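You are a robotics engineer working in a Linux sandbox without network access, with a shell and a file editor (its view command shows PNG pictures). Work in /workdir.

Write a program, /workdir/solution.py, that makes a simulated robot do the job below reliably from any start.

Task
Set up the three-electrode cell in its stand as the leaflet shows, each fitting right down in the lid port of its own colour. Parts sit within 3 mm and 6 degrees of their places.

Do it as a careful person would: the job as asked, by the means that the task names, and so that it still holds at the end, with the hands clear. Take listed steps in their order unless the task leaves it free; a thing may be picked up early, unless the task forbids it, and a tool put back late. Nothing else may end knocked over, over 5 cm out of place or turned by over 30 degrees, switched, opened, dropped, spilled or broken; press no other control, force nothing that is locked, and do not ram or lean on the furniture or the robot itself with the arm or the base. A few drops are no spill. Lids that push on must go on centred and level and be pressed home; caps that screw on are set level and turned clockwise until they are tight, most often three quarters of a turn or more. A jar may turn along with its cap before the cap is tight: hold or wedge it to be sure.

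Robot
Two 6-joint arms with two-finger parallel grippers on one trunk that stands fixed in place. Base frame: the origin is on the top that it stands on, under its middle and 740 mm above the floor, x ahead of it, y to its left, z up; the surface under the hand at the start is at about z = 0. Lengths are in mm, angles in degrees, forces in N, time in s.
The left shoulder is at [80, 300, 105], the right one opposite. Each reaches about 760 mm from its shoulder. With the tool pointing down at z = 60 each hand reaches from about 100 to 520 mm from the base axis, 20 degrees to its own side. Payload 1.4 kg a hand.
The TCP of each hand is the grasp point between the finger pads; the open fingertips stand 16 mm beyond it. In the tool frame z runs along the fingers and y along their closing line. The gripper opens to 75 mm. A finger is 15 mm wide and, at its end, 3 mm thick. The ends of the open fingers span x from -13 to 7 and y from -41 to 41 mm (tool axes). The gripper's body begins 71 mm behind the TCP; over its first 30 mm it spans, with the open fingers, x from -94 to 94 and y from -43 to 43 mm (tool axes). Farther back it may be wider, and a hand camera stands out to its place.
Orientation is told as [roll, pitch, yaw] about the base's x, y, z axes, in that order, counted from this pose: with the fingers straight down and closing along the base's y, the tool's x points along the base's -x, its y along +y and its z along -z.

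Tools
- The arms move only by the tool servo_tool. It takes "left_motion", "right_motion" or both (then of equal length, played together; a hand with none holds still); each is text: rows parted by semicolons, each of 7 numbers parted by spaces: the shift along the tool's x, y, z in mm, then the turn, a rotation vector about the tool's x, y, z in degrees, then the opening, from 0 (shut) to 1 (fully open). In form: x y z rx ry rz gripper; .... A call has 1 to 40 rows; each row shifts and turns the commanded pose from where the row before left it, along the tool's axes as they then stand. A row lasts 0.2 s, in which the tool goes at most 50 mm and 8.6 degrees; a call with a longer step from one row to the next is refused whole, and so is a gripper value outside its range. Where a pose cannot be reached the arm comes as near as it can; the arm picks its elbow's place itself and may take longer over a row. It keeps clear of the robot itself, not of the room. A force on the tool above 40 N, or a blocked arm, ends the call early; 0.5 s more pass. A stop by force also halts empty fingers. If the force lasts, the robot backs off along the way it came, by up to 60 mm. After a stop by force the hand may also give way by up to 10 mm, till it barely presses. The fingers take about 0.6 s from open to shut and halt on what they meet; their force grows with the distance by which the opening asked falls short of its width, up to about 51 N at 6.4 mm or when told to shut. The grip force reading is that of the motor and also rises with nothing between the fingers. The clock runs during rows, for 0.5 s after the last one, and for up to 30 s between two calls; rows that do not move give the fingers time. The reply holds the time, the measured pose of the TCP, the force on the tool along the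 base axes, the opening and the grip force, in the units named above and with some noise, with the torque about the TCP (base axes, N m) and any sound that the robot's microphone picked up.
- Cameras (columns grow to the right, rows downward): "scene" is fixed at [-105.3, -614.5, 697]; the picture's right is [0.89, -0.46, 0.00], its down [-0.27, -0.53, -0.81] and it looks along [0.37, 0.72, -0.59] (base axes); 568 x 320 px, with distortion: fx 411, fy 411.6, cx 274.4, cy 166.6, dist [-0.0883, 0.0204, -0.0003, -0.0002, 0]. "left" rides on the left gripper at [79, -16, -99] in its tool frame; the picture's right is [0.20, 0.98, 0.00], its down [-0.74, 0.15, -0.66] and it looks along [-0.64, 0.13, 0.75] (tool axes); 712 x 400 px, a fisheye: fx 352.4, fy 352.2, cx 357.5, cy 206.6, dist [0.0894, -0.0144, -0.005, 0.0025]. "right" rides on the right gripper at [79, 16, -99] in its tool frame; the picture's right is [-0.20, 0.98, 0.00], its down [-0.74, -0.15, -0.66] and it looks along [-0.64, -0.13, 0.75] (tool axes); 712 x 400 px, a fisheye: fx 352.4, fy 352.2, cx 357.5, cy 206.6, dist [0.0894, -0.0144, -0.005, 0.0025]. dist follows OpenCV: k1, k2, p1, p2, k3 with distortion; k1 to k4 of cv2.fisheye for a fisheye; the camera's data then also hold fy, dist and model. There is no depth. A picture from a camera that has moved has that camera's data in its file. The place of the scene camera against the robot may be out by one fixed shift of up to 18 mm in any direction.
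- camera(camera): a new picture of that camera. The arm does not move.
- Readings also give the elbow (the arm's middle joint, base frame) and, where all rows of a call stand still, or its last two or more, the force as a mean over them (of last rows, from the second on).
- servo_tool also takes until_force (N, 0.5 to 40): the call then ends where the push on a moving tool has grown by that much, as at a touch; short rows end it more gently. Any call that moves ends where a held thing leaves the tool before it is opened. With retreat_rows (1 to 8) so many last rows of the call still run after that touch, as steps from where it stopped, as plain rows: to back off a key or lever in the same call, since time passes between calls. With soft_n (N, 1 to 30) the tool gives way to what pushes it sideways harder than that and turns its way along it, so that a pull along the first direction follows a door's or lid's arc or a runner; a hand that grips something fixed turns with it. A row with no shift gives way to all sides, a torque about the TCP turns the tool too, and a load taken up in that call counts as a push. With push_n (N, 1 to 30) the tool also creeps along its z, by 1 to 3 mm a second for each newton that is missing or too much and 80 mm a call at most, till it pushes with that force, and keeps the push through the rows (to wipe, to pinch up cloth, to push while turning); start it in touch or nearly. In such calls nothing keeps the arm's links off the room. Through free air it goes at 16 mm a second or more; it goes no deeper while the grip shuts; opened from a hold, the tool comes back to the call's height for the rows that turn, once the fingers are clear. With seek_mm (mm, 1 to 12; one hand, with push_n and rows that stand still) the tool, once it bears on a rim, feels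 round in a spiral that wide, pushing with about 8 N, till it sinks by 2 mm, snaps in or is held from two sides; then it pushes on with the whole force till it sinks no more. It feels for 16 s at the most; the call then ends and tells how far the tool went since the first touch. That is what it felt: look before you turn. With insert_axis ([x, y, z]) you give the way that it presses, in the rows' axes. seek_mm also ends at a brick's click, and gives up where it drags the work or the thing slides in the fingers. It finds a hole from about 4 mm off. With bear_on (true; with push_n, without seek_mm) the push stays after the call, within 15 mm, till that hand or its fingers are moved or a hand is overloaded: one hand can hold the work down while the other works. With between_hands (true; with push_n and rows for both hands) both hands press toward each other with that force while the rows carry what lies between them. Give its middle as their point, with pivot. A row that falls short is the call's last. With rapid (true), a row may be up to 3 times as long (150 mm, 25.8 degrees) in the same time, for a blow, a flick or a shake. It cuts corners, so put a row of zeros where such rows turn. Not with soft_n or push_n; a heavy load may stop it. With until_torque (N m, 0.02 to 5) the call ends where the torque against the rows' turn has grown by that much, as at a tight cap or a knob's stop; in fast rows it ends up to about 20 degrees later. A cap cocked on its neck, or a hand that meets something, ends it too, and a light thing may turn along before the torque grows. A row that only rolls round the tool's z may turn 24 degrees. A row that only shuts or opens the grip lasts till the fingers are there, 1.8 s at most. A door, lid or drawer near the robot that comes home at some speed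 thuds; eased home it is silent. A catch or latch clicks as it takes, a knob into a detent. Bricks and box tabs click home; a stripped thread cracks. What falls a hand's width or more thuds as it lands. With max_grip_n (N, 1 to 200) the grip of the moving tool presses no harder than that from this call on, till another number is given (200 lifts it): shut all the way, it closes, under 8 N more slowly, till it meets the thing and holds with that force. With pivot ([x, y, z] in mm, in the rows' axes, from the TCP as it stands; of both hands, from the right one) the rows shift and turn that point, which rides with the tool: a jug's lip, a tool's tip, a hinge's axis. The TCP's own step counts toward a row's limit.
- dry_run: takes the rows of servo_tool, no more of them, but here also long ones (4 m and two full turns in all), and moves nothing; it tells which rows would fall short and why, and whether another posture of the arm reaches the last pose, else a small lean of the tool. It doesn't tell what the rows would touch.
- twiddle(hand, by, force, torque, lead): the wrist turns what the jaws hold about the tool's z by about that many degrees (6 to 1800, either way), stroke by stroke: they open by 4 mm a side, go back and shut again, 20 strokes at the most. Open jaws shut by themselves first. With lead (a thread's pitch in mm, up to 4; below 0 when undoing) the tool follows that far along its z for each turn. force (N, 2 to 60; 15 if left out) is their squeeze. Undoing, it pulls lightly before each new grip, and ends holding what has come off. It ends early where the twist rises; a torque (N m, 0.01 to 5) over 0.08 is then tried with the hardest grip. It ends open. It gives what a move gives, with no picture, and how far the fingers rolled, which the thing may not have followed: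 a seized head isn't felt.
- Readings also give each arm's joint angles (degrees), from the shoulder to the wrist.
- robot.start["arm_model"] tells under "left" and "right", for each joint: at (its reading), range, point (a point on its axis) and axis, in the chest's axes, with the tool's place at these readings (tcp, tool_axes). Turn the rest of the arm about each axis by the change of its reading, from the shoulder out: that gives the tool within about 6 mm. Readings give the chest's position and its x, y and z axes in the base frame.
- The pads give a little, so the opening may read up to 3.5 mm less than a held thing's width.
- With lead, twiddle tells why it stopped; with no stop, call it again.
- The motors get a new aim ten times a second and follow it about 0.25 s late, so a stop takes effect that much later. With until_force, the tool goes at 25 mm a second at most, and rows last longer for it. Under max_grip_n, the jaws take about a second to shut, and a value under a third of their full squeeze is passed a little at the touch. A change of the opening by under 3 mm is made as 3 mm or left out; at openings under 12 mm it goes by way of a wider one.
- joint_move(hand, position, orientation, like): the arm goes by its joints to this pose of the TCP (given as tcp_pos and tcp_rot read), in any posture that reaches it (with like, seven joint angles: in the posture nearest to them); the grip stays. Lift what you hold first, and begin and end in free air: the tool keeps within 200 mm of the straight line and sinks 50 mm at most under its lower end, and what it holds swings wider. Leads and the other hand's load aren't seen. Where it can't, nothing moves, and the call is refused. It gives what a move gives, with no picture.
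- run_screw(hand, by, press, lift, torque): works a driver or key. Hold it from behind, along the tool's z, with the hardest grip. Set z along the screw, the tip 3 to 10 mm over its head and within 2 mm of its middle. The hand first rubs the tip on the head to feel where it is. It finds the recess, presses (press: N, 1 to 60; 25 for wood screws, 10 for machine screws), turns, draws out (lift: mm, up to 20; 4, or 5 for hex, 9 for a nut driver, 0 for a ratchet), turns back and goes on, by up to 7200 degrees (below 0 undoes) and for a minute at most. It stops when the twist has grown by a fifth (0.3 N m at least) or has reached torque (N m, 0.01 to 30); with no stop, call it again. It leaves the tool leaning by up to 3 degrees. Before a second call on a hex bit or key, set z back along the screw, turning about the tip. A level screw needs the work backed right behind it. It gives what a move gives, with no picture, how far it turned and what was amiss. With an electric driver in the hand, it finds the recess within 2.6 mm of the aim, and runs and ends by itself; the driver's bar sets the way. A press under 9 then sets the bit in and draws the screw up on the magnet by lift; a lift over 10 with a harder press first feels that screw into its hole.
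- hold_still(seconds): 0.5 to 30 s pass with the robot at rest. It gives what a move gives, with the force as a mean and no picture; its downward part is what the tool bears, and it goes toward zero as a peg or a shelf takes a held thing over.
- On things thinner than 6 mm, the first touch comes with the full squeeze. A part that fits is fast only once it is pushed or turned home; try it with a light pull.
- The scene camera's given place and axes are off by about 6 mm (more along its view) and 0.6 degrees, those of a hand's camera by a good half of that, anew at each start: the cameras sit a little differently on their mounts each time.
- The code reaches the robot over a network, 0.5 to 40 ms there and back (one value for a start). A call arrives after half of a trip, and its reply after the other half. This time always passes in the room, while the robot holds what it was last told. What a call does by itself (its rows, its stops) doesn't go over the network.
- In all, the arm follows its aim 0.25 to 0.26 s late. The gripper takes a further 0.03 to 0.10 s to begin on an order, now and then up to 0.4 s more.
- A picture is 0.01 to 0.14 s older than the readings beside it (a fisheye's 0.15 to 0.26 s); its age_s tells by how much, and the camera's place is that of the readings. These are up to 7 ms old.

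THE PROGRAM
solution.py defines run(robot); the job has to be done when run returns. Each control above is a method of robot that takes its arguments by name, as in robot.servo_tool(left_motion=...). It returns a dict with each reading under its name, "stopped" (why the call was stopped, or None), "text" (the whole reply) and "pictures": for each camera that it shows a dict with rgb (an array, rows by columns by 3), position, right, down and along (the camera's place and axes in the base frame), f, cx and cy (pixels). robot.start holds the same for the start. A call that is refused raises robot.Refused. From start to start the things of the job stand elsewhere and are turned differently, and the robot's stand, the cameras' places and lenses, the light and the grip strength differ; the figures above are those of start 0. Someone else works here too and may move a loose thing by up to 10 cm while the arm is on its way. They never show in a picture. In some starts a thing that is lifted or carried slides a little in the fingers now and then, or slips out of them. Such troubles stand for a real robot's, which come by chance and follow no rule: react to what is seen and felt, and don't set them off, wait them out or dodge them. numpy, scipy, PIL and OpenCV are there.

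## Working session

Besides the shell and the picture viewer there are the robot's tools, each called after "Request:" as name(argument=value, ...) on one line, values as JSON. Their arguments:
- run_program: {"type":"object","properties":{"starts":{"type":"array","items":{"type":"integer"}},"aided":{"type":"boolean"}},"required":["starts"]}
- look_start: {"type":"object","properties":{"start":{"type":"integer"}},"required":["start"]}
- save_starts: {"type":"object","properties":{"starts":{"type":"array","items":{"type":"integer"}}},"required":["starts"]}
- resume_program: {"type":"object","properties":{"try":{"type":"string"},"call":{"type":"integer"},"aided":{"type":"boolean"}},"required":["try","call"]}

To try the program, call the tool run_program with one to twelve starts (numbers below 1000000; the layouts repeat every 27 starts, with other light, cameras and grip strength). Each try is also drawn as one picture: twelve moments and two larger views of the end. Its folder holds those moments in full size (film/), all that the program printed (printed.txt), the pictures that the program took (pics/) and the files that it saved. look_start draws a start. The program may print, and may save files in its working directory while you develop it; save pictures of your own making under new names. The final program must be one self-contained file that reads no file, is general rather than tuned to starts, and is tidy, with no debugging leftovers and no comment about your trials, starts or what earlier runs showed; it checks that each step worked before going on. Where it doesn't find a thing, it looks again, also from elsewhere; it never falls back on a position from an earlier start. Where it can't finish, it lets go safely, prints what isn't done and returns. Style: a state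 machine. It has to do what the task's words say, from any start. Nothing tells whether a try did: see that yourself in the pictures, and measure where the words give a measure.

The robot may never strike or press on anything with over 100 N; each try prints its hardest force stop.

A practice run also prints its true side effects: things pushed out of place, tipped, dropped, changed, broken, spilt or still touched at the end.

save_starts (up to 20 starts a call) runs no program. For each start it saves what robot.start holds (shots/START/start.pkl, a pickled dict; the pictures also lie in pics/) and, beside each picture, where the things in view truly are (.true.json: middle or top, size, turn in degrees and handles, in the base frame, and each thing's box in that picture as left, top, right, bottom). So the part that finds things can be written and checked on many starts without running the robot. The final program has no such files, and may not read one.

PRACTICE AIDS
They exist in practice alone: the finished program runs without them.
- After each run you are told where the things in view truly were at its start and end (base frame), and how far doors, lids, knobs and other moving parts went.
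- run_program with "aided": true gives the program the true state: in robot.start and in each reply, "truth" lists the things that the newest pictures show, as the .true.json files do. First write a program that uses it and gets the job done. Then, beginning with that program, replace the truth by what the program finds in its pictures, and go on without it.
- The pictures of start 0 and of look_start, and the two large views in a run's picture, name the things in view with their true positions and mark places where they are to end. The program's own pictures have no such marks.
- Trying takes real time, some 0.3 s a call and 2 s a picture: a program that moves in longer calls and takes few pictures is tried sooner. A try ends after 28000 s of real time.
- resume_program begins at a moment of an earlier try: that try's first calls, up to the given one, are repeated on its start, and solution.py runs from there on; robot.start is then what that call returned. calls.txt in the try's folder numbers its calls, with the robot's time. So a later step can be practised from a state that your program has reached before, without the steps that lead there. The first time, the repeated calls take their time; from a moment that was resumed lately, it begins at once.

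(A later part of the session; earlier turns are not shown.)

```bash
cd /workdir; cat src/80_job.py | sed -n 1,290p
```

```text
# ---------------------------------------------------------------- the job

OVERHEAD = 190  # The height from which a hand first looks down on a part.
HOVER = 4  # How far over its seat the tip of a part is centred.
PATIENCE = 12  # After so many setbacks with one part, the job is given up.


def note(*words): #DEV
    print(*words) #DEV


class Job:
    """The state machine. Each state is a method that returns the next one; Trouble leads to recover."""

    def __init__(self, robot):
        left, right = self.arms = Arm(robot, "left"), Arm(robot, "right")
        left.other, right.other = right, left
        self.model = Model(self.arms)
        self.things = self.model.things
        self.eyes = Eyes(robot, self.model)
        self.plan = Planner(robot, self.model, self.eyes)
        self.places = {name: (self.things[part.parent], part.seat) for name, part in PARTS.items()}
        self.slots = {name: (self.things["rack"], shift([x, 0, RACK_TOP])) for name, x in SLOTS.items()}
        for name, slot in self.slots.items():
            self.model.put(self.things[name], *slot, IN_HOLE)
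        self.todo, self.setbacks, self.inspections = list(PARTS), 0, 0
        self.name = self.origin = self.goal = self.arm = self.hold = self.height = self.rise = self.twist = None

    def run(self, state):
        while state:
            note("--", state.__name__, self.name) #DEV
            try:
                state = state() if self.setbacks < PATIENCE + 8 else self.finish()
            except (Trouble, ValueError) as trouble:
                print("Setback: %s." % trouble)
                self.setbacks += 1
                state = self.recover
        print("Not done: %s." % ", ".join(self.todo) if self.todo else "The cell is set up.")

    # ---- helpers

    @property
    def thing(self):
        return self.things[self.name]

    @property
    def part(self):
        return PARTS[self.name]

    @property
    def parking(self):
        """Whether the part is on its way to somewhere else than its place."""
        return self.goal is not self.places[self.name]

    def parking_place(self):
        """The part's slot in the rack, or else a free spot on the table."""
        return self.slots.get(self.name) or (None, self.plan.free_spot(self.name, self.place(self.name)))

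    def goals(self):
        """Where to take the part, best first: to its place, to a parking place or, if it lies on its side, to where it
        lies so that it can be stood up."""
        W, places = self.model.pose(self.thing), [self.places[self.name], self.parking_place()]
        yield from places[:1] if self.thing.parent is self.things["rack"] else places
        for yaw in range(0, 360, 30) if lying(W) and self.thing.parent is None else ():
            spot = self.plan.free_spot(self.name, self.place(self.name))
            spot = spot @ turn(2, yaw * RAD) @ shift(W[:3, 3] * [-1, -1, 0]) @ W
            if any(self.plan.grip(self.name, spot, *place) for place in places):
                yield None, spot

    def place(self, name):
        """The pose in which a part belongs at the end."""
        parent, local = self.places[name]
        return self.model.pose(parent) @ local

    def seat(self, name, x=None):
        """The pose that a part is bound for: its place or, for the present part, its goal."""
        parent, local = self.goal if name == self.name else self.places[name]
        return self.model.pose(parent, x) @ local

    def lid_astray(self):
        """How far the lid is shifted (x, y) and turned from its place over the stand, and that place."""
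        place = self.model.pose(self.things["stand"]) @ PARTS["cell"].seat @ self.places["lid"][1]
        M = inv(place) @ self.model.pose(self.things["lid"])
        return M[:2, 3], yaw_of(M), place

    def in_hand(self):
        """The part's pose in the tool frame."""
        return inv(self.arm.hand()) @ self.model.pose(self.thing)

    def offset(self, name):
        """Where a part's tip is from where it belongs, in the axes of its seat, and the covariance of that."""
        def tip(x):
            M = inv(self.seat(name, x)) @ self.model.pose(self.things[name], x)
            return shift(apply(M, [tip_of(name)])[..., 0, :] - tip_of(name))

        M, spread = self.model.expect(tip)
        return M[:3, 3], spread[:3, :3]

    def lean(self, name):
        """By how many degrees a part leans in its seat."""
        return lean_of(inv(self.seat(name)) @ self.model.pose(self.things[name])) / RAD

    def travel(self, arm, q, level=None):
        """Takes an arm to a posture by a free way, first clearing the other arm out of it if need be."""
        if arm.spare(q) < 0:
            raise Trouble("the %s arm cannot reach there" % arm.side)
        if not self.model.children(arm.other):
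            path = self.plan.room(arm, others=[]).route(arm.q, q, level)
            self.give_way(arm.other, path[::max(1, len(path) // 6)][::-1], q)
        path = self.plan.room(arm).route(arm.q, q, level)
        arm.follow(path, 200 if level is None else 120)

    def give_way(self, arm, *postures):
        """Moves an idle arm aside if it is near the other arm in one of these postures."""
        room = self.plan.room(arm, others=np.vstack(postures))
        if room.apart(arm.q[None])[0] < 35:
            rests = np.array([self.rest(arm, side * RAD) for side in (0, 25, 50, 75)])
            goal = rests[np.argmax(np.minimum(room.clearance(rests), 25) + np.minimum(room.apart(rests), 60))]
            arm.follow(self.plan.room(arm).route(arm.q, goal), 200)

    @staticmethod
    def rest(arm, outward, radius=200, tilt=20):
        """A folded posture high over the table, turned outward from straight ahead."""
        yaw = -arm.mirror * outward
        return arm.ik(hand_pose(arm.base + [radius * np.cos(yaw), radius * np.sin(yaw), 215], yaw, tilt * RAD))

    def visit(self, arm, postures):
        """Takes an arm to the first of the postures that it has a free way to."""
        for q in postures:
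            with suppress(Trouble):
                return arm.follow(self.plan.room(arm).route(arm.q, q), 200)

    def search(self, names):
        """Looks over the table from ever new places until the named things are found."""
        for _ in range(14):
            missing = [name for name in names if self.things[name].lost]
            blind = [arm for arm in self.arms if not self.eyes.oriented(arm)]
            if not missing and not blind:
                return
            weights = sum(self.eyes.unseen[name] for name in missing or ["stand"])
            arms = [arm for arm in self.arms if not self.model.children(arm)]
            if blind and not self.things["stand"].lost:
                arms = blind[:1]
                weights = 1.0 * (norm(self.eyes.spots - self.model.pose(self.things["stand"])[:3, 3]) < 90)
            fallen = any(self.things[name].fell for name in missing)
            options = {arm: self.plan.overviews(arm, weights, fallen) for arm in arms}
            arm = max(arms, key=lambda a: options[a][0][0] if options[a] else -1)
            self.visit(arm, [q for _, q in options[arm]])
            self.eyes.look(arm)
        missing = [name for name in names if self.things[name].lost]
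        if missing:
            self.setbacks += 3
            raise Trouble("the %s is not to be found" % " and the ".join(missing))

    def lose(self, thing):
        """Marks a thing on the table as gone from its place, so that it is sought, first of all near there."""
        thing.lost = True
        self.eyes.unseen[thing.name] = 1 / (1 + (norm(self.eyes.spots - self.model.pose(thing)[:3, 3]) / 120) ** 4)
        raise Trouble("the %s is not where it was" % thing.name)

    def examine(self, arm, points):
        """Has an arm look at some points from close by."""
        self.visit(arm, self.plan.closeups(arm, [arm.other.q] * 2, points, np.eye(3), None))
        return self.eyes.look(arm)

    def watch(self, postures, again=False):
        """Has the idle arm look at the part and its seat from where that tells most, keeping clear of the working
        arm in the postures. With again, it looks from where it is."""
        watcher, seat = self.arm.other, self.seat(self.name)
        if not again:
            mouth = tip_of(self.name) + [0, 0, self.part.depth]
            middle = inv(self.part.seat)[:2, 3]
            points = apply(seat, np.vstack([mouth + np.outer([4, 10, 20, self.part.depth + 8], UP),
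                                            circle(22 if self.name in PORTS else 38, mouth[2] + 1, 6, middle)]))
            if self.name == "lid" and not self.parking:
                points = np.vstack([points, apply(self.seat("cell"), circle(45, 10, 4))])
            R = seat[:3, :3]
            spread = np.linalg.inv(np.linalg.inv(R @ self.offset(self.name)[1] @ R.T) + np.eye(3) / 2 ** 2)
            self.visit(watcher, self.plan.closeups(watcher, postures, points, spread, self.thing))
        return self.eyes.look(watcher)

    def over_seat(self, height, steer=False):
        """The tool's pose that holds the part upright and so high above its seat. With steer, a fitting that is in
        its port takes the lid back to its place, going a little beyond for the play between them."""
        seat = self.seat(self.name)
        if steer and self.name in PORTS and not self.parking:
            moved, turned, place = self.lid_astray()
            place = place @ upright(*np.clip(-moved / 3, -0.4, 0.4), 0, np.clip(-turned / 2, -1.5 * RAD, 1.5 * RAD))
            seat[:2, 3] = (place @ self.part.seat)[:2, 3]
        return seat @ shift(height * np.round(seat[2, :3])) @ self.twist @ inv(self.in_hand())

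    def column(self):
        """The working arm's postures high over the seat, just over it and in it."""
        return self.arm.solve(np.array([self.over_seat(height) for height in (self.rise, self.part.depth, 0)]))

    def run_in(self, beyond=0):
        """A stroke that ends with the part's tip just over its seat, or goes on so far."""
        tip = apply(self.in_hand(), [tip_of(self.name)])[0]
        self.arm.stroke(self.over_seat(self.part.depth + HOVER), tip, -UP, beyond)

    def disturb(self):
        """Allows for the play of the cell and of the parts in their seats, after one of them was touched."""
        for name, play in dict(cell=doubt(0.4, 0.4, 0, 0.3, 0.3, 0), lid=doubt(0.3, 0.3, 0.05, 0.2, 0.2, 2)).items():
            if name not in self.todo:
                self.model.loosen(self.things[name], play)
        for name in self.model.children(self.things["lid"]):
            self.model.loosen(self.things[name], doubt(0.15, 0.15, 0, 0.7, 0.7, 0))

    def raise_hand(self, arm, least):
        """Takes a hand straight up by at least so much, and on until it is clear, as far as the arm reaches."""
        heights = np.arange(least % 5, 150, 5)
        poses = shift(np.outer(heights, UP)) @ arm.hand()
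        postures = arm.solve(poses)
        reachable = np.minimum.accumulate(arm.spare(postures)) > min(arm.spare(arm.q), 1) - 0.5
        clear = self.plan.room(arm, others=[]).clearance(postures)
        merit = np.minimum(heights - least, 0) + np.minimum(clear, 12) - heights / 1000
        if reachable.any():
            arm.slide(poses[np.argmax(merit[reachable])], 45)

    def sink_hand(self, arm):
        """Takes a hand straight down until it or its load is about to touch something."""
        poses = shift(np.outer(np.arange(0, 300, 3), -UP)) @ arm.hand()
        free = self.plan.room(arm).clearance(arm.solve(poses)) > 0
        arm.slide(poses[max(np.argmin(free) - 1, 0)], 30, free=False)

    def read_label(self):
        """Finds out which long side of the stand has the label, and so which way round the lid goes."""
        stand = self.model.pose(self.things["stand"])[:3, 3]
        for arm in sorted(self.arms, key=lambda arm: norm(arm.base - stand)) * 3:
            if abs(self.eyes.label) < 1:
                self.visit(arm, [*self.plan.label_views(arm), self.rest(arm, 25 * RAD)])
                self.eyes.look(arm)
        note("label", self.eyes.label) #DEV
        self.places["lid"] = self.things["cell"], PARTS["lid"].seat @ turn(2, np.pi * (self.eyes.label < 0))

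    def take_hold(self, hold):
        """Supposes that the jaws have centred the part, which had the pose hold in them, and set it square."""
        centre = shift([0, 0, self.height])
        askew = unsmall(hold @ inv(self.hold))
        hold = hold @ centre
        hold[1, 3], hold[:3, :3] = 0, (turn(1, askew[4]) @ self.hold)[:3, :3]
        pivot = shift(hold[:3, 3])
        hold = hold @ inv(centre)
        spread = spread_about(inv(hold) @ pivot, np.array([1.2, 0.25, 1.2, 0.5, 1.2, 0.5])) + doubt(0, 0, 0, 0, 0, 2)
        self.model.put(self.thing, self.arm, hold, spread)

    def set_down(self):
        """Supposes that the part rests on its seat, or somewhat higher, until pictures tell."""
        parent, local = self.goal
        self.thing.fell = lying(local)
        if parent is None:
            pose = local @ self.twist if self.name == "lid" else local
            self.model.put(self.thing, None, pose, resting(local, NUDGED))
        else:
            self.model.put(self.thing, parent, local, doubt(0.5, 0.5, 3, 0.7, 0.7, 4 * (self.name == "lid")))

    def sits(self, name):
        """Whether a part is right down in its seat and, where that is its business, the lid is not turned."""
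        offset = self.offset(name)[0]
        note("sits", name, offset.round(2), "lean %.1f lid %.1f" % (self.lean(name), self.lid_astray()[1] / RAD), self.lid_astray()[0].round(1)) #DEV
        turned = name in ("lid", "blue") and abs(self.lid_astray()[1]) >= 4.5 * RAD
        return offset[2] < 2 and self.lean(name) < 4 and not turned

    def holding(self):
        """Whether the jaws stand as wide as the part."""
        return abs(self.arm.width - self.part.width + 1) < 4

    # ---- states

    def survey(self):
        """Folds both arms up and finds the stand, the parts and the leaflet."""
        for arm in self.arms:
            arm.opening = 0
            outward = -arm.mirror * arm.q[0]
            arm.follow(np.vstack([np.linspace(arm.q, self.rest(arm, outward, 300), 20),
                                  np.linspace(self.rest(arm, outward, 300), self.rest(arm, outward), 20)]), 150)
        for outward in (-40, 10, -15, -65):
            for arm in self.arms:
                missing = any(self.things[name].lost for name in FOUND) or not self.eyes.oriented(arm)
                if self.eyes.leaflet_score < 0.82 or missing and outward in (-40, 10):
                    self.visit(arm, [self.rest(arm, outward * RAD, 190, 16)])
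                    self.eyes.look(arm)
        self.search(FOUND)
        return self.choose

    def choose(self):
        """Takes up the next part and decides how to grip it. If no grip gets it to its place, it is parked first."""
        if not self.todo:
```

```bash
cd /workdir; cat src/80_job.py | sed -n 290,560p
```

```text
        if not self.todo:
            return self.inspect
        if self.setbacks >= PATIENCE:
            return self.finish
        self.name = self.todo[0]
        self.search({"stand", self.thing.root().name})
        if self.name == "lid":
            self.read_label()
        for self.goal in self.goals():
            grip = self.plan.grip(self.name, self.model.pose(self.thing), *self.goal)
            if grip:
                break
        else:
            self.setbacks += 3
            raise Trouble("no hand can carry the %s to its place" % self.name)
        self.setbacks += self.parking
        self.arm, self.hold, self.height, self.rise = grip
        note(self.arm.side, "tilt %.0f rise %.0f" % (180 - lean_of(self.hold) / RAD, self.rise)) #DEV
        return self.approach

    def approach(self):
        """Brings the open hand up to the part, checking from above and from close by that it is still there."""
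        arm, was, seen = self.arm, self.model.pose(self.thing), {}
        arm.opening = self.part.openings[0] / OPEN
        low = stand_off(self.name)
        high = OVERHEAD - (was @ inv(self.hold))[2, 3]
        for lifts in np.arange(high, low + 25, -15), [low]:
            grip = self.model.pose(self.thing) @ inv(self.hold)
            postures = arm.solve(shift(np.outer(lifts, UP)) @ grip)
            postures = postures[arm.spare(postures) > 1]
            if len(postures):
                self.give_way(arm.other, arm.solve(np.array([grip, shift([0, 0, self.rise]) @ grip])))
                self.travel(arm, postures[0])
                seen = self.eyes.look(arm)
                moved = unsmall(inv(was) @ self.model.pose(self.thing)) / UNITS
                if norm(moved[:3]) > 12 or (self.name != "cell" and abs(moved[5]) > 8):
                    self.setbacks += 1
                    return self.choose
        self.plan.tried.append(self.hold)
        if seen.get(self.name):
            return self.grasp
        if self.thing.parent is None or not seen.get(self.thing.root().name):
            self.lose(self.thing.root())
        self.setbacks += 1
        return self.retrieve

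    def grasp(self):
        """Slides the jaws round the part, centres them and shuts them."""
        arm, part = self.arm, self.part
        grip = self.model.pose(self.thing) @ inv(self.hold)
        point = apply(self.hold, [(0, 0, self.height)])
        arm.slide(grip, 45)
        for attempt in range(5):
            miss = apply(inv(arm.hand()) @ grip, point)[0] - point[0]
            note("grip miss", miss.round(1)) #DEV
            if abs(miss[1]) < (0.9 if self.name in PORTS else 1.5) and norm(miss) < 2.2 + 0.4 * attempt:
                break
            if attempt and norm(miss) > 9:
                raise Trouble("something is in the way of the jaws")
            arm.stroke(grip, point[0], -UP)
        hold, under = self.in_hand(), self.thing.parent
        self.origin = under, inv(self.model.pose(under)) @ self.model.pose(self.thing)
        arm.grip(0, part.force)
        note("width", arm.width, arm.reply[arm.side + "_grasp_force"]) #DEV
        if not self.holding():
            raise Trouble("the jaws did not shut on the %s" % self.name)
        if under:
            self.model.loosen(self.thing.root(), doubt(0.7, 0.7, 0, 0, 0, 0.4))
        self.take_hold(hold)
        return self.lift

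    def lift(self):
        """Draws the part straight up and checks that it came along."""
        self.arm.slide(shift([0, 0, self.rise]) @ self.arm.hand(), 40)
        if not self.holding():
            raise Trouble("the %s slipped out of the jaws" % self.name)
        return self.carry

    def carry(self):
        """Brings the part over its seat and checks there that both are as thought. If it cannot be set down there as it
        is held, it goes to a parking place or back to where it came from."""
        arm = self.arm
        if not self.parking:
            self.search(["stand"])
        for self.goal in self.goal, self.parking_place(), self.origin:
            self.plan.open_up(self.model.pose(self.thing)[:3, 3], self.seat(self.name)[:3, 3])
            self.twist, self.rise = self.plan.setting(arm, self.name, self.seat(self.name), self.goal[0])
            if self.twist is not None:
                break
            self.setbacks += 1
        else:
            self.sink_hand(arm)
            return self.retrieve
        was, column = self.seat(self.name), self.column()
        self.give_way(arm.other, column)
        self.travel(arm, column[0], arm.hand())
        if not self.holding():
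            raise Trouble("the %s slipped out of the jaws" % self.name)
        self.model.loosen(self.thing, self.model.slack(self.thing) / 10)
        seen = self.eyes.look(arm)
        seen.update({name: True for name, shown in self.watch(column).items() if shown})
        if not (self.parking or seen.get("stand") or seen.get(self.part.parent)):
            self.lose(self.things["stand"])
        if norm((self.seat(self.name) - was)[:3, 3]) > 12:
            self.setbacks += 1
            return self.carry
        if not (self.parking or seen.get(self.name)):
            raise Trouble("the %s does not show in the jaws" % self.name)
        return self.align if self.goal[0] else self.lower

    def align(self):
        """Lowers the part to just over its seat and centres it there, seen from two sides."""
        arm, leeway = self.arm, 1.3 if self.name == "cell" else 1
        arm.slide(self.over_seat(self.part.depth + HOVER + 3), 40)
        self.watch(None, again=True)
        mouth = apply(self.seat(self.name), [tip_of(self.name) + self.part.depth * UP])
        if self.plan.lens(arm).shows(self.model.eye(arm), mouth, 5, 480)[0]:
            self.eyes.look(arm)
        for _ in range(2):
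            spread = self.offset(self.name)[1]
            note("offset", self.offset(self.name)[0].round(2), np.sqrt(np.diag(spread)).round(2), "lean %.1f" % self.lean(self.name)) #DEV
            if spread[0, 0] + spread[1, 1] < (0.5 * leeway) ** 2:
                break
            self.watch(self.column())
        for _ in range(3):
            for _ in range(3):
                self.run_in()
                note("   stroke", self.offset(self.name)[0].round(2), "lean %.1f" % self.lean(self.name)) #DEV
                offset = self.offset(self.name)[0]
                if norm(offset[:2]) < 0.8 * leeway or offset[2] < self.part.depth - 2:
                    break
            self.watch(None, again=True)
            offset = self.offset(self.name)[0]
            note("offset", offset.round(2), "lean %.1f" % self.lean(self.name)) #DEV
            if offset[2] < self.part.depth - 2.5 and norm(offset[:2]) < 2:
                return self.lower
            if norm(offset[:2]) < 1.1 * leeway and self.lean(self.name) < 2:
                break
        return self.enter

    def enter(self):
        """Runs the part into the mouth of its seat and checks that it has gone in."""
        self.run_in(HOVER + 7.4)
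        note("entered", self.offset(self.name)[0].round(2), self.arm.force) #DEV
        self.model.loosen(self.thing, self.model.slack(self.thing) / 4)
        self.disturb()
        self.watch(None, again=True)
        offset = self.offset(self.name)[0]
        note("seen", offset.round(2), "lean %.1f" % self.lean(self.name)) #DEV
        if offset[2] > self.part.depth - 3 or not self.holding():
            raise Trouble("the %s did not go in" % self.name)
        return self.lower

    def lower(self):
        """Lowers the part all the way, and again if it stays high or has left the lid out of place."""
        for attempt in range(4):
            if attempt or self.offset(self.name)[0][2] > 20:
                self.arm.slide(self.over_seat(min(12, self.part.depth - 4), True), 30, free=False)
                note("down", self.offset(self.name)[0].round(2), self.arm.force) #DEV
            self.arm.slide(self.over_seat(-min(attempt, 2), True), 25, free=False)
            note("down", self.offset(self.name)[0].round(2), self.arm.force) #DEV
            self.disturb()
            self.watch(None, again=True)
            moved, turned, _ = self.lid_astray()
            astray = norm(moved) > 1.4 if self.name == "green" else self.name != "cell" and abs(turned) > 2.6 * RAD
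            note("seen", self.offset(self.name)[0].round(2), "lean %.1f lid %.1f" % (self.lean(self.name), turned / RAD), moved.round(1)) #DEV
            if self.offset(self.name)[0][2] < 2.5 and (self.parking or not astray):
                break
        return self.release

    def release(self):
        """Opens the jaws and draws the hand straight up."""
        self.arm.grip(self.part.openings[1])
        self.set_down()
        self.raise_hand(self.arm, stand_off(self.name))
        self.disturb()
        return self.choose if self.parking else self.check

    def check(self):
        """Looks whether the part sits right down in its seat, and if it seems not to, again from elsewhere."""
        seen = self.eyes.look(self.arm).get(self.name)
        for attempt in range(3):
            if attempt:
                self.set_down()
            seen = self.watch([self.arm.q] * 2, again=not attempt).get(self.name) or seen and not attempt
            if seen and self.sits(self.name):
                self.todo.remove(self.name)
                self.setbacks, self.plan.tried = 0, []
                return self.choose
        raise Trouble("the %s does not sit right" % self.name)

    def inspect(self):
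        """Looks over the finished cell, from several sides if need be. Fittings that are amiss are put in once more."""
        self.inspections += 1
        amiss = list(PARTS)[1:]
        for arm in self.arms * 2:
            if amiss:
                for name in amiss:
                    self.model.loosen(self.things[name], doubt(0, 0, 1.5, 0, 0, 0))
                seen = self.examine(arm, apply(self.seat("lid"), circle(22, LID_TOP, 6)))
                amiss = [name for name in amiss if seen.get(name) is False or not self.sits(name)]
        note("amiss", amiss) #DEV
        self.todo = amiss
        return self.choose if amiss and "lid" not in amiss and self.inspections < 2 else self.finish

    def recover(self):
        """Gets the hand clear after a setback and goes back to the step that makes up for it."""
        if self.arm is None:
            return self.survey if self.setbacks < PATIENCE / 2 else self.finish
        if self.thing.parent is not self.arm:
            self.arm.grip(max(self.arm.width, self.part.openings[1]))
            self.raise_hand(self.arm, 25)
            return self.choose
        if not self.holding():
            return self.retrieve
        if not self.parking and (self.setbacks % 5 == 0 or self.setbacks >= PATIENCE):
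            self.goal = self.parking_place()
        self.raise_hand(self.arm, 15)
        return self.carry

    def retrieve(self):
        """Looks for a missing part in its slot and at its seat. If it is at neither, it is sought on the table."""
        arm, thing = self.arm, self.thing
        below = upright(*self.model.pose(thing)[:2, 3], 0, 0)
        self.model.put(thing, None, below, NUDGED)
        thing.lost = True
        with suppress(Trouble):
            arm.grip(self.part.openings[0])
            self.raise_hand(arm, 25)
        for self.goal in filter(None, (self.slots.get(self.name), self.places[self.name])):
            for watcher in arm, arm.other:
                self.set_down()
                points = apply(self.seat(self.name), circle(8, self.part.grips[0][0], 4))
                seen = self.examine(watcher, points).get(self.name)
                if seen:
                    return self.choose if self.parking else self.check
                if self.eyes.find_perched(self.eyes.view, thing):
                    return self.choose
                if seen is False:
                    break
        self.model.put(thing, None, below, NUDGED)
        thing.fell = True
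        self.lose(thing)

    def finish(self):
        """Puts down what is still held and folds both arms up, clear of everything."""
        for arm in self.arms:
            if self.model.children(arm):
                with suppress(Trouble, ValueError):
                    self.sink_hand(arm)
                with suppress(Trouble, ValueError):
                    arm.grip(self.part.openings[0])
                    self.thing.lost = True
                    self.raise_hand(arm, stand_off(self.name))
            with suppress(Trouble, ValueError):
                self.visit(arm, [self.rest(arm, side * RAD) for side in (25, 0, 50)])


def run(robot):
    job = Job(robot)
    job.run(job.survey)
```

```bash
cd /workdir; cat src/30_room.py src/70_plan.py
```

```text
# ---------------------------------------------------------------- keeping clear

POLE = np.array([[0, 0, 35, 58]] + [[-0.15 * z, 0, z, 52] for z in range(90, 560, 50)], float)
CLUTTER = 150  # The height of whatever else may stand on the table.


def block_gaps(blocks, points):
    """The distance of points from the nearest block (x, y, yaw, half length, half width, rounding, top)."""
    gap = np.full(points.shape[:-1], 999.0)
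    for x, y, yaw, a, b, r, top in blocks:
        u, v = points[..., 0] - x, points[..., 1] - y
        c, s = np.cos(yaw), np.sin(yaw)
        side = np.hypot(np.maximum(np.abs(u * c + v * s) - a, 0), np.maximum(np.abs(v * c - u * s) - b, 0)) - r
        above = points[..., 2] - top
        gap = np.minimum(gap, np.where((side > 0) & (above > 0), np.hypot(side, above), np.maximum(side, above)))
    return gap


class Room:
    """What one arm must keep clear of: the table, blocks on it, the camera pole and the other arm's balls.

    Outside the open areas, which are given as blocks too, it also stays above whatever else may stand on the table.
    If there is a floor, the blocks that a part stands on, the fingertips may come close to it and to the table.
    """

    def __init__(self, arm, blocks, others, in_hand, areas, floor=None):
        self.arm, self.blocks, self.in_hand, self.areas, self.floor = arm, blocks, in_hand, areas, floor
        self.others = np.vstack([POLE, others])

    def clearance(self, q):
        """The least gap around the arm for each row of joint angles."""
        if len(q) > 1000:
            return np.concatenate([self.clearance(q[k:k + 1000]) for k in range(0, len(q), 1000)])
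        valid = self.arm.spare(q) > -1
        centres, radii = self.arm.balls(self.arm.true_frames(q[valid]), self.in_hand)
        foot, upper = len(LINK_BALLS[0]), len(LINK_BALLS[0]) + len(LINK_BALLS[1])
        hand = len(radii) - len(self.in_hand)
        ground = np.minimum(block_gaps(self.floor or [], centres[:, foot:]), centres[:, foot:, 2])
        leeway = 0 if self.floor is None else np.where(radii[foot:] < np.minimum(ground, 4), 10, 0)
        near = np.minimum(block_gaps(self.blocks, centres[:, foot:]), ground + leeway) - radii[foot:]
        low = np.maximum(centres[:, upper:, 2] - CLUTTER, -block_gaps(self.areas, centres[:, upper:])) - radii[upper:]
        apart = distances(centres[:, foot:], self.others[:, :3]) - radii[foot:, None] - self.others[:, 3]
        own = distances(centres[:, hand:], centres[:, :upper]) - radii[hand:, None] - radii[:upper]
        gap = np.full(len(q), -99.0)
        gap[valid] = np.min([near.min(1), low.min(1) + 10, apart.min((1, 2)) - 18, own.min((1, 2)) - 7], 0)
        return gap

    def apart(self, q):
        """The least gap between the arm and the other arm."""
        centres, radii = self.arm.balls(self.arm.true_frames(q), self.in_hand)
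        other = self.others[len(POLE):]
        return (distances(centres, other[:, :3]) - radii[:, None] - other[:, 3]).min((1, 2))

    def passable(self, a, b, margin):
        """Which of the straight lines in joint space from a to b are free."""
        a, b = np.broadcast_arrays(a, b)
        free = np.ones(len(a), bool)
        steps = int(np.abs(b - a).max(initial=0) / (2 * RAD)) + 2
        for part in (np.array([0.5]), np.linspace(0.1, 0.9, 6), np.linspace(0, 1, steps)):
            k = np.flatnonzero(free)
            if len(k):
                q = a[k, None] + part[:, None] * (b[k] - a[k])[:, None]
                free[k] = self.clearance(q.reshape(-1, 6)).reshape(len(k), -1).min(1) > margin
        return free

    def route(self, start, goal, level=None):
        """A dense free line of joint angles. With level, a tool pose, the tool keeps that pose's lean on the way."""
        margin = min(20, self.clearance(np.array([start, goal])).min() - 1.5)
        corners = [start, goal] if self.passable(start[None], goal[None], margin)[0] else None
        for reach in (1, 0.5, 1.6, 0.5):
            corners = corners or self.detour(start, goal, margin, level, reach)
            margin = min(margin, max(0.7 * margin, 4))
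        if not corners:
            raise Trouble("no free way for the %s arm" % self.arm.side)
        return np.concatenate([np.linspace(a, b, int(np.abs(b - a).max() / RAD) + 2)[1:]
                               for a, b in zip(corners, corners[1:])])

    def detour(self, start, goal, margin, level, reach):
        """The corners of a free way over one or two stops, or None. They lie near its ends or stray by about reach."""
        arm, n = self.arm, 600
        ends = np.array([start, goal])
        if level is None:
            stops = ends[RNG.integers(0, 2, n)] + RNG.normal(0, 1, (n, 6)) * RNG.uniform(5, 35, (n, 1)) * reach * RAD
        else:
            T = arm.fk(start + RNG.choice([0, 0, 0.3, 0.5, 0.7, 1, 1], (n, 1)) * (goal - start))
            places = T[:, :3, 3] + RNG.normal(UP / 3, [1, 1, 0.6], (n, 3)) * RNG.uniform(10, 90, (n, 1)) * reach
            yaws = yaw_of(T) - yaw_of(level) + RNG.normal(0, 0.15, n)
            stops = arm.ik(shift(places) @ turn(2, yaws) @ shift(-level[:3, 3]) @ level)
        offsets = np.vstack([np.outer(np.arange(15, 150, 15), UP), circle(45 * reach, 0, 24)])
        near = arm.ik(shift(offsets)[:, None] @ arm.fk(ends)).reshape(-1, 6)
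        stops = np.vstack([near, stops[np.argsort(effort(stops - start) + effort(stops - goal))]])
        stops = stops[arm.spare(stops) > 1]
        stops = stops[self.clearance(stops) > margin][:160]
        leave = stops[self.passable(start[None], stops, margin)]
        arrive = stops[self.passable(stops, goal[None], margin)]
        a, b = np.repeat(leave, len(arrive), 0), np.tile(arrive, (len(leave), 1))
        order = np.argsort(effort(a - start) + effort(a - b) + effort(b - goal))
        for batch in order[:100], order[100::len(order) // 500 + 1]:
            free = batch[self.passable(a[batch], b[batch], margin)]
            if len(free):
                return [start, a[free[0]], b[free[0]], goal]
        return None


def distances(A, B):
    """The distances between all points of A and all points of B."""
    square = (A * A).sum(-1)[..., :, None] + (B * B).sum(-1)[..., None, :] - 2 * A @ np.swapaxes(B, -1, -2)
    return np.sqrt(np.maximum(square, 0))


def effort(change):
    """The size of a change of posture, in which the wrist counts for less."""
    return norm(change * [1, 1, 1, 0.6, 0.5, 0.3])


# ---------------------------------------------------------------- choosing grips and viewpoints

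class Part:
    """How a part is handled: what it goes into, where, and how deep; its grips, best first, each as a height on its
    axis and that point's x and z in the tool frame, and those for when it lies on its side; its width there, the jaws'
    openings for taking it and for letting go, their force, and the tilt of the hand that suits it."""

    def __init__(self, parent, seat, depth, grips, side_grips, width, openings, force, tilt):
        self.parent, self.seat, self.depth, self.grips, self.side_grips = parent, shift(seat), depth, grips, side_grips
        self.width, self.openings, self.force, self.tilt = width, openings, force, tilt


def fitting_part(name):
    top = HEAD_TOP[name]
    grips, opening = ([(10, 1, 11)], 22) if name == "black" else ([(top - 9, -1, 10), (top - 7, 4, 13)], 19)
    side_grips = [(top - 4, x, 12.5) for x in (0.5, -3, 4)]
    return Part("lid", (*PORTS[name], LID_TOP), SHAFT[name], grips, side_grips, 12, (26, opening), 40, 20)


PARTS = dict(cell=Part("stand", (0, 0, 15.2), 19.8, [(46, -1, 0)], [(46, -1, 0), (35, -1, 10), (58, -1, 10)],
                       57, (OPEN, OPEN), 25, 22),
             lid=Part("cell", (0, 0, 59.9), 9.4, [(14.5, -1, 10)], [], 59, (OPEN, OPEN), 35, 20),
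             **{name: fitting_part(name) for name in PORTS})


def stand_off(name):
    """How far the open hand must rise from its grip to be well clear of the part."""
    return SHAPES[name].blocks[-1][-1] - PARTS[name].grips[0][0] + 38


def tip_of(name):
    """The middle of the end of a part that goes in first, in the part's frame."""
    return np.array([0, 0, -SHAFT.get(name, 0)], float)


def balls_of(name):
    """A part as balls (x, y, z, radius) in its own frame."""
    if name in PORTS:
        top = HEAD_TOP[name]
        return np.array([(0, 0, z, 3) for z in np.arange(3 - SHAFT[name], top + 6, 6)]
                        + [(0, 0, z, 6) for z in (6, top - 6)], float)
    _, _, _, r, top = SHAPES[name].blocks[0]
    points = np.vstack([circle(r - 6, z, 10) for z in np.linspace(6, top - 6, 3 if top > 30 else 2)])
    return np.c_[points, np.full(len(points), 6)]


class Planner:
    """Works out free postures and ways from the model."""

    def __init__(self, robot, model, eyes):
        self.robot, self.model, self.eyes, self.things = robot, model, eyes, model.things
        self.areas, self.tried = [], []

    def open_up(self, a, b):
        """Lets the hands go low between two places."""
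        (x, y), way = (a[:2] + b[:2]) / 2, b[:2] - a[:2]
        self.areas = [(x, y, np.arctan2(way[1], way[0]), norm(way) / 2, 0, 190, 999)]

    def body(self, arm, width=None, load=None):
        """The balls that ride with an arm's tool, with those of the thing it holds or of a load (name, pose)."""
        balls = [arm.hand_balls(arm.width if width is None else width)]
        held = [(n, inv(arm.hand()) @ self.model.pose(self.things[n])) for n in self.model.children(arm)]
        for name, M in held if load is None else load:
            b = balls_of(name)
            balls.append(np.c_[apply(M, b[:, :3]), b[:, 3]])
        return np.vstack(balls)

    def room(self, arm, body=None, others=None, but=None, floor=None):
        """The room around an arm, with the other arm in the given postures, without the thing but, and with the
        things of the floor apart."""
        blocks = self.model.blocks([t for t in self.things.values() if t is not but and t not in (floor or [])])
        if self.things["leaflet"].local is None:
            blocks.append((740, 0, 0, 300, 900, 0, 300))
        balls = [np.c_[arm.other.balls(arm.other.true_frames(q), self.body(arm.other))]
                 for q in ([arm.other.q] if others is None else others)]
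        return Room(arm, blocks, np.vstack([np.zeros((0, 4))] + balls), self.body(arm) if body is None else body,
                    self.areas, floor and self.model.blocks(filter(None, floor)))

    def rate(self, arm, name, hands, in_hand, under, opening):
        """How good each of the hand's poses is for taking a part out of its place or putting it there, and how far
        above it the part is clear."""
        part, thing = PARTS[name], self.things[name]
        rises = max(part.depth + RUN_UP + 8, stand_off(name)) + np.arange(0, 100, 20)
        poses = shift(np.outer(np.r_[0, rises[0] / 2, rises], UP)) @ hands[:, None]
        merit, rise = np.full(len(hands), -np.inf), np.zeros(len(hands))
        ok = arm.spare(arm.ik(poses[:, :3])).min(1) > -3
        q = arm.solve(poses[ok])
        spare = np.minimum.accumulate(arm.spare(q), 1)[:, 2:]
        ok[ok], q, spare = spare[:, 0] > 2, q[spare[:, 0] > 2], spare[spare[:, 0] > 2]
        if ok.any():
            empty = self.room(arm, self.body(arm, opening, []), [], thing, [under])
            laden = self.room(arm, self.body(arm, part.width, [(name, in_hand)]), [], thing)
            clear = np.where(spare > 2, laden.clearance(q[:, 2:].reshape(-1, 6)).reshape(len(q), -1), -99)
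            top = np.arange(len(q)), np.argmax(np.minimum(clear, 22), 1)
            gap = np.minimum(empty.clearance(q[:, 0]), np.minimum.accumulate(clear, 1)[top] + 3)
            ease = 0.3 * np.minimum(spare[top], 12) - np.abs(q[:, 0, 4:]) @ [0.04, 0.02] / RAD
            ease -= 0.02 * np.maximum(norm(hands[ok, :3, 3] - arm.base) - 420, 0)
            if under is thing.parent:
                points = apply(hands[ok] @ in_hand, circle(part.width / 2, part.grips[0][0] - 4, 4)).reshape(-1, 3)
                eyes = np.repeat((hands[ok] @ arm.mount)[:, :3, 3] + stand_off(name) * UP, 4, 0)
                ease -= 12 * (1 - self.eyes.unhidden(eyes, points, thing).reshape(-1, 4).mean(1))
            roomy = 1.5 * np.minimum(gap, 10) + 0.6 * np.minimum(clear[top], 22)
            merit[ok] = np.where(gap > 1.5, roomy + ease, -np.inf)
            rise[ok] = rises[top[1]]
        return merit, rise

    def grip(self, name, W, under, local):
        """For taking a part from the pose W to a seat on the thing under: the best arm, the part's pose in its hand,
        the height of the grip, and how far to lift it; or None."""
        part, thing, best = PARTS[name], self.things[name], (-np.inf,)
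        seat, yaws = self.model.pose(under) @ local, turn(2, np.arange(0, 360, 7.5) * RAD)
        self.open_up(W[:3, 3], seat[:3, 3])
        options = [(0.15 * abs(tilt - part.tilt) + 4 * k, tilt, *grip)
                   for tilt in range(-4, 61, 8) for k, grip in enumerate(part.grips)]
        if lying(W):
            tilts = range(round(lean_of(W) / RAD) - 54, 109, 6)
            options = [(0.1 * tilt + 2 * (side < 0) + 3 * k, side * tilt, *grip)
                       for tilt in tilts for side in (1, -1) for k, grip in enumerate(part.side_grips)]
        for cost, tilt, height, x, z in sorted(options):
            for arm in self.model.arms:
                if best[0] > 58 - cost:
                    break
                holds = shift([x, 0, z]) @ inv(yaws @ hand_pose([0, 0, height], 0, tilt * RAD))
                put, _ = self.rate(arm, name, seat @ inv(holds), holds[0], under, part.openings[1])
                if put.max() + 32 - cost > best[0]:
                    take, rise = self.rate(arm, name, W @ inv(holds), holds[0], thing.parent, part.openings[0])
                    merit = take + (put if name == "lid" and under else put.max()) - cost
                    merit -= sum(4 * (norm(unsmall(inv(hold) @ holds)[:, 3:]) < 20 * RAD) for hold in self.tried)
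                    k = np.argmax(merit)
                    best = max(best, (merit[k], arm, holds[k], height, rise[k]), key=lambda option: option[0])
        return best[1:] or None

    def free_spot(self, name, seat):
        """A bare place on the table near a part's seat that is handy both for the seat's arm and for the part's."""
        thing = self.things[name]
        here = self.model.pose(thing)[:3, 3]
        spots = seat[:3, 3] * [1, 1, 0] + RNG.uniform([-260, -260, 0], [260, 260, 0], (300, 3))
        merit = np.minimum(block_gaps(self.model.blocks(set(self.things.values()) - {thing}), spots), 110)
        merit -= 0.1 * norm(spots - seat[:3, 3]) + np.maximum(190 - norm(spots), 0) + np.maximum(spots[:, 0] - 400, 0)
        for place in seat[:3, 3], here:
            arm = min(self.model.arms, key=lambda a: norm(a.base - place))
            merit -= np.maximum(np.abs(norm(spots - arm.base) - 300) - 80, 0)
        return upright(*spots[np.argmax(merit)], yaw_of(seat))

    def setting(self, arm, name, seat, under):
        """The best way to turn a held part over its seat, or None, and from how far above to come."""
        angles = np.arange(-180, 180, 4) if name != "lid" or under is None else np.zeros(1)
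        yaws = turn(2, angles * RAD)
        hold = inv(arm.hand()) @ self.model.pose(self.things[name])
        merit, rise = self.rate(arm, name, seat @ yaws @ inv(hold), hold, under, PARTS[name].openings[1])
        merit -= 0.08 * np.abs(angles) * (name == "lid")
        return yaws[np.argmax(merit)] if np.isfinite(merit.max()) else None, rise[np.argmax(merit)]

    def viewpoints(self, arm, room, targets, distance, elevation, n=6000):
        """Free postures, out of n random ones, that aim the camera near one of the targets, with the camera's poses."""
        target = targets[RNG.integers(0, len(targets), n)]
        away = target - arm.base
        eye = (shift(target) @ turn(2, np.arctan2(away[:, 1], away[:, 0]) + RNG.normal(0, 55 * RAD, n))
               @ turn(1, (90 + RNG.uniform(*elevation, n)) * RAD) @ shift(np.outer(-RNG.uniform(*distance, n), UP))
               @ turn(2, (90 + RNG.uniform(-130, 130, n)) * RAD)
               @ turn(0, RNG.uniform(-22, 22, n) * RAD) @ turn(1, RNG.uniform(-38, 38, n) * RAD))
        hands = eye @ inv(arm.lens_seat())
        q = arm.solve(hands[arm.spare(arm.ik(hands)) > 0][:n // 6])
        q = q[arm.spare(q) > 4]
        q = q[room.clearance(q) > 28]
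        return q, arm.hand(q) @ arm.lens_seat()

    def lens(self, arm):
        return Lens(self.robot.start["pictures"][arm.side], arm)

    def overviews(self, arm, weights, fallen):
        """Postures for looking over the table, best first, with how much of the weighted places each one shows."""
        spots = self.eyes.spots
        targets = spots[RNG.choice(len(spots), 200, p=weights / weights.sum())]
        q, eyes = self.viewpoints(arm, self.room(arm), targets, (260, 380 if fallen else 480), (35 + 20 * fallen, 85))
        worth = self.eyes.covers(self.lens(arm), eyes, fallen) @ weights / (1 + effort(q - arm.q) / 6)
        return [(worth[k], q[k]) for k in np.argsort(-worth)[:5]]

    def label_views(self, arm):
        """Postures, best first, from which one of the stand's long sides is legible."""
        W, lens = self.model.pose(self.things["stand"]), self.lens(arm)
        sides = apply(W, [(0, -55, 8), (0, 55, 8)])
        q, eyes = self.viewpoints(arm, self.room(arm), sides, (140, 330), (20, 70), 24000)
        legible = np.array([self.eyes.long_side(arm, lens, eye, W)[2] for eye in eyes])
        whole = lens.shows(eyes, apply(W, mirrored([(70, 55, 8)])), 12, 480).mean(1)
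        order = np.argsort(0.05 * effort(q - arm.q) - np.minimum(legible, 1.5) - 0.5 * whole)
        return q[order[legible[order] > 0.3][:5]]

    def closeups(self, arm, postures, points, spread, but):
        """Postures, best first, that show the points against a plain ground and past the other arm, which will be in
        the given postures, and do most to pin down a place that has the covariance spread."""
        q, eyes = self.viewpoints(arm, self.room(arm, others=postures), points.mean(0)[None], (130, 400), (15, 50))
        shown = self.lens(arm).shows(eyes, points, 20, 480).all(1)
        q, eyes = q[shown], eyes[shown, :3, 3]
        sight = points[0] - eyes
        across = np.eye(3) - unit(sight)[:, :, None] * unit(sight)[:, None]
        after = np.linalg.inv(np.linalg.inv(spread) + across / (0.0013 * norm(sight)[:, None, None]) ** 2)
        cost = np.sqrt(after[:, 0, 0] + after[:, 1, 1]) + 0.0015 * norm(sight) + 0.08 * effort(q - arm.q)
        eyes, points = np.repeat(eyes, len(points), 0), np.tile(points, (len(q), 1))
        hidden = arm.other.hides(postures[1], points, eyes) | ~self.eyes.unhidden(eyes, points, but)
        behind = points[:, None] + unit(points - eyes)[:, None] * np.arange(40, 600, 20)[:, None]
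        clutter = self.model.blocks([thing for thing in self.things.values() if thing.root().name != "stand"])
        busy = ((block_gaps(clutter, behind) < 8) & (behind[..., 2] > 0)).any(1) | (behind[:, -1, 2] > 0)
        return q[np.argsort(cost + (3 * hidden + 1.5 * busy).reshape(len(q), -1).mean(1))[:5]] if len(q) else q
```

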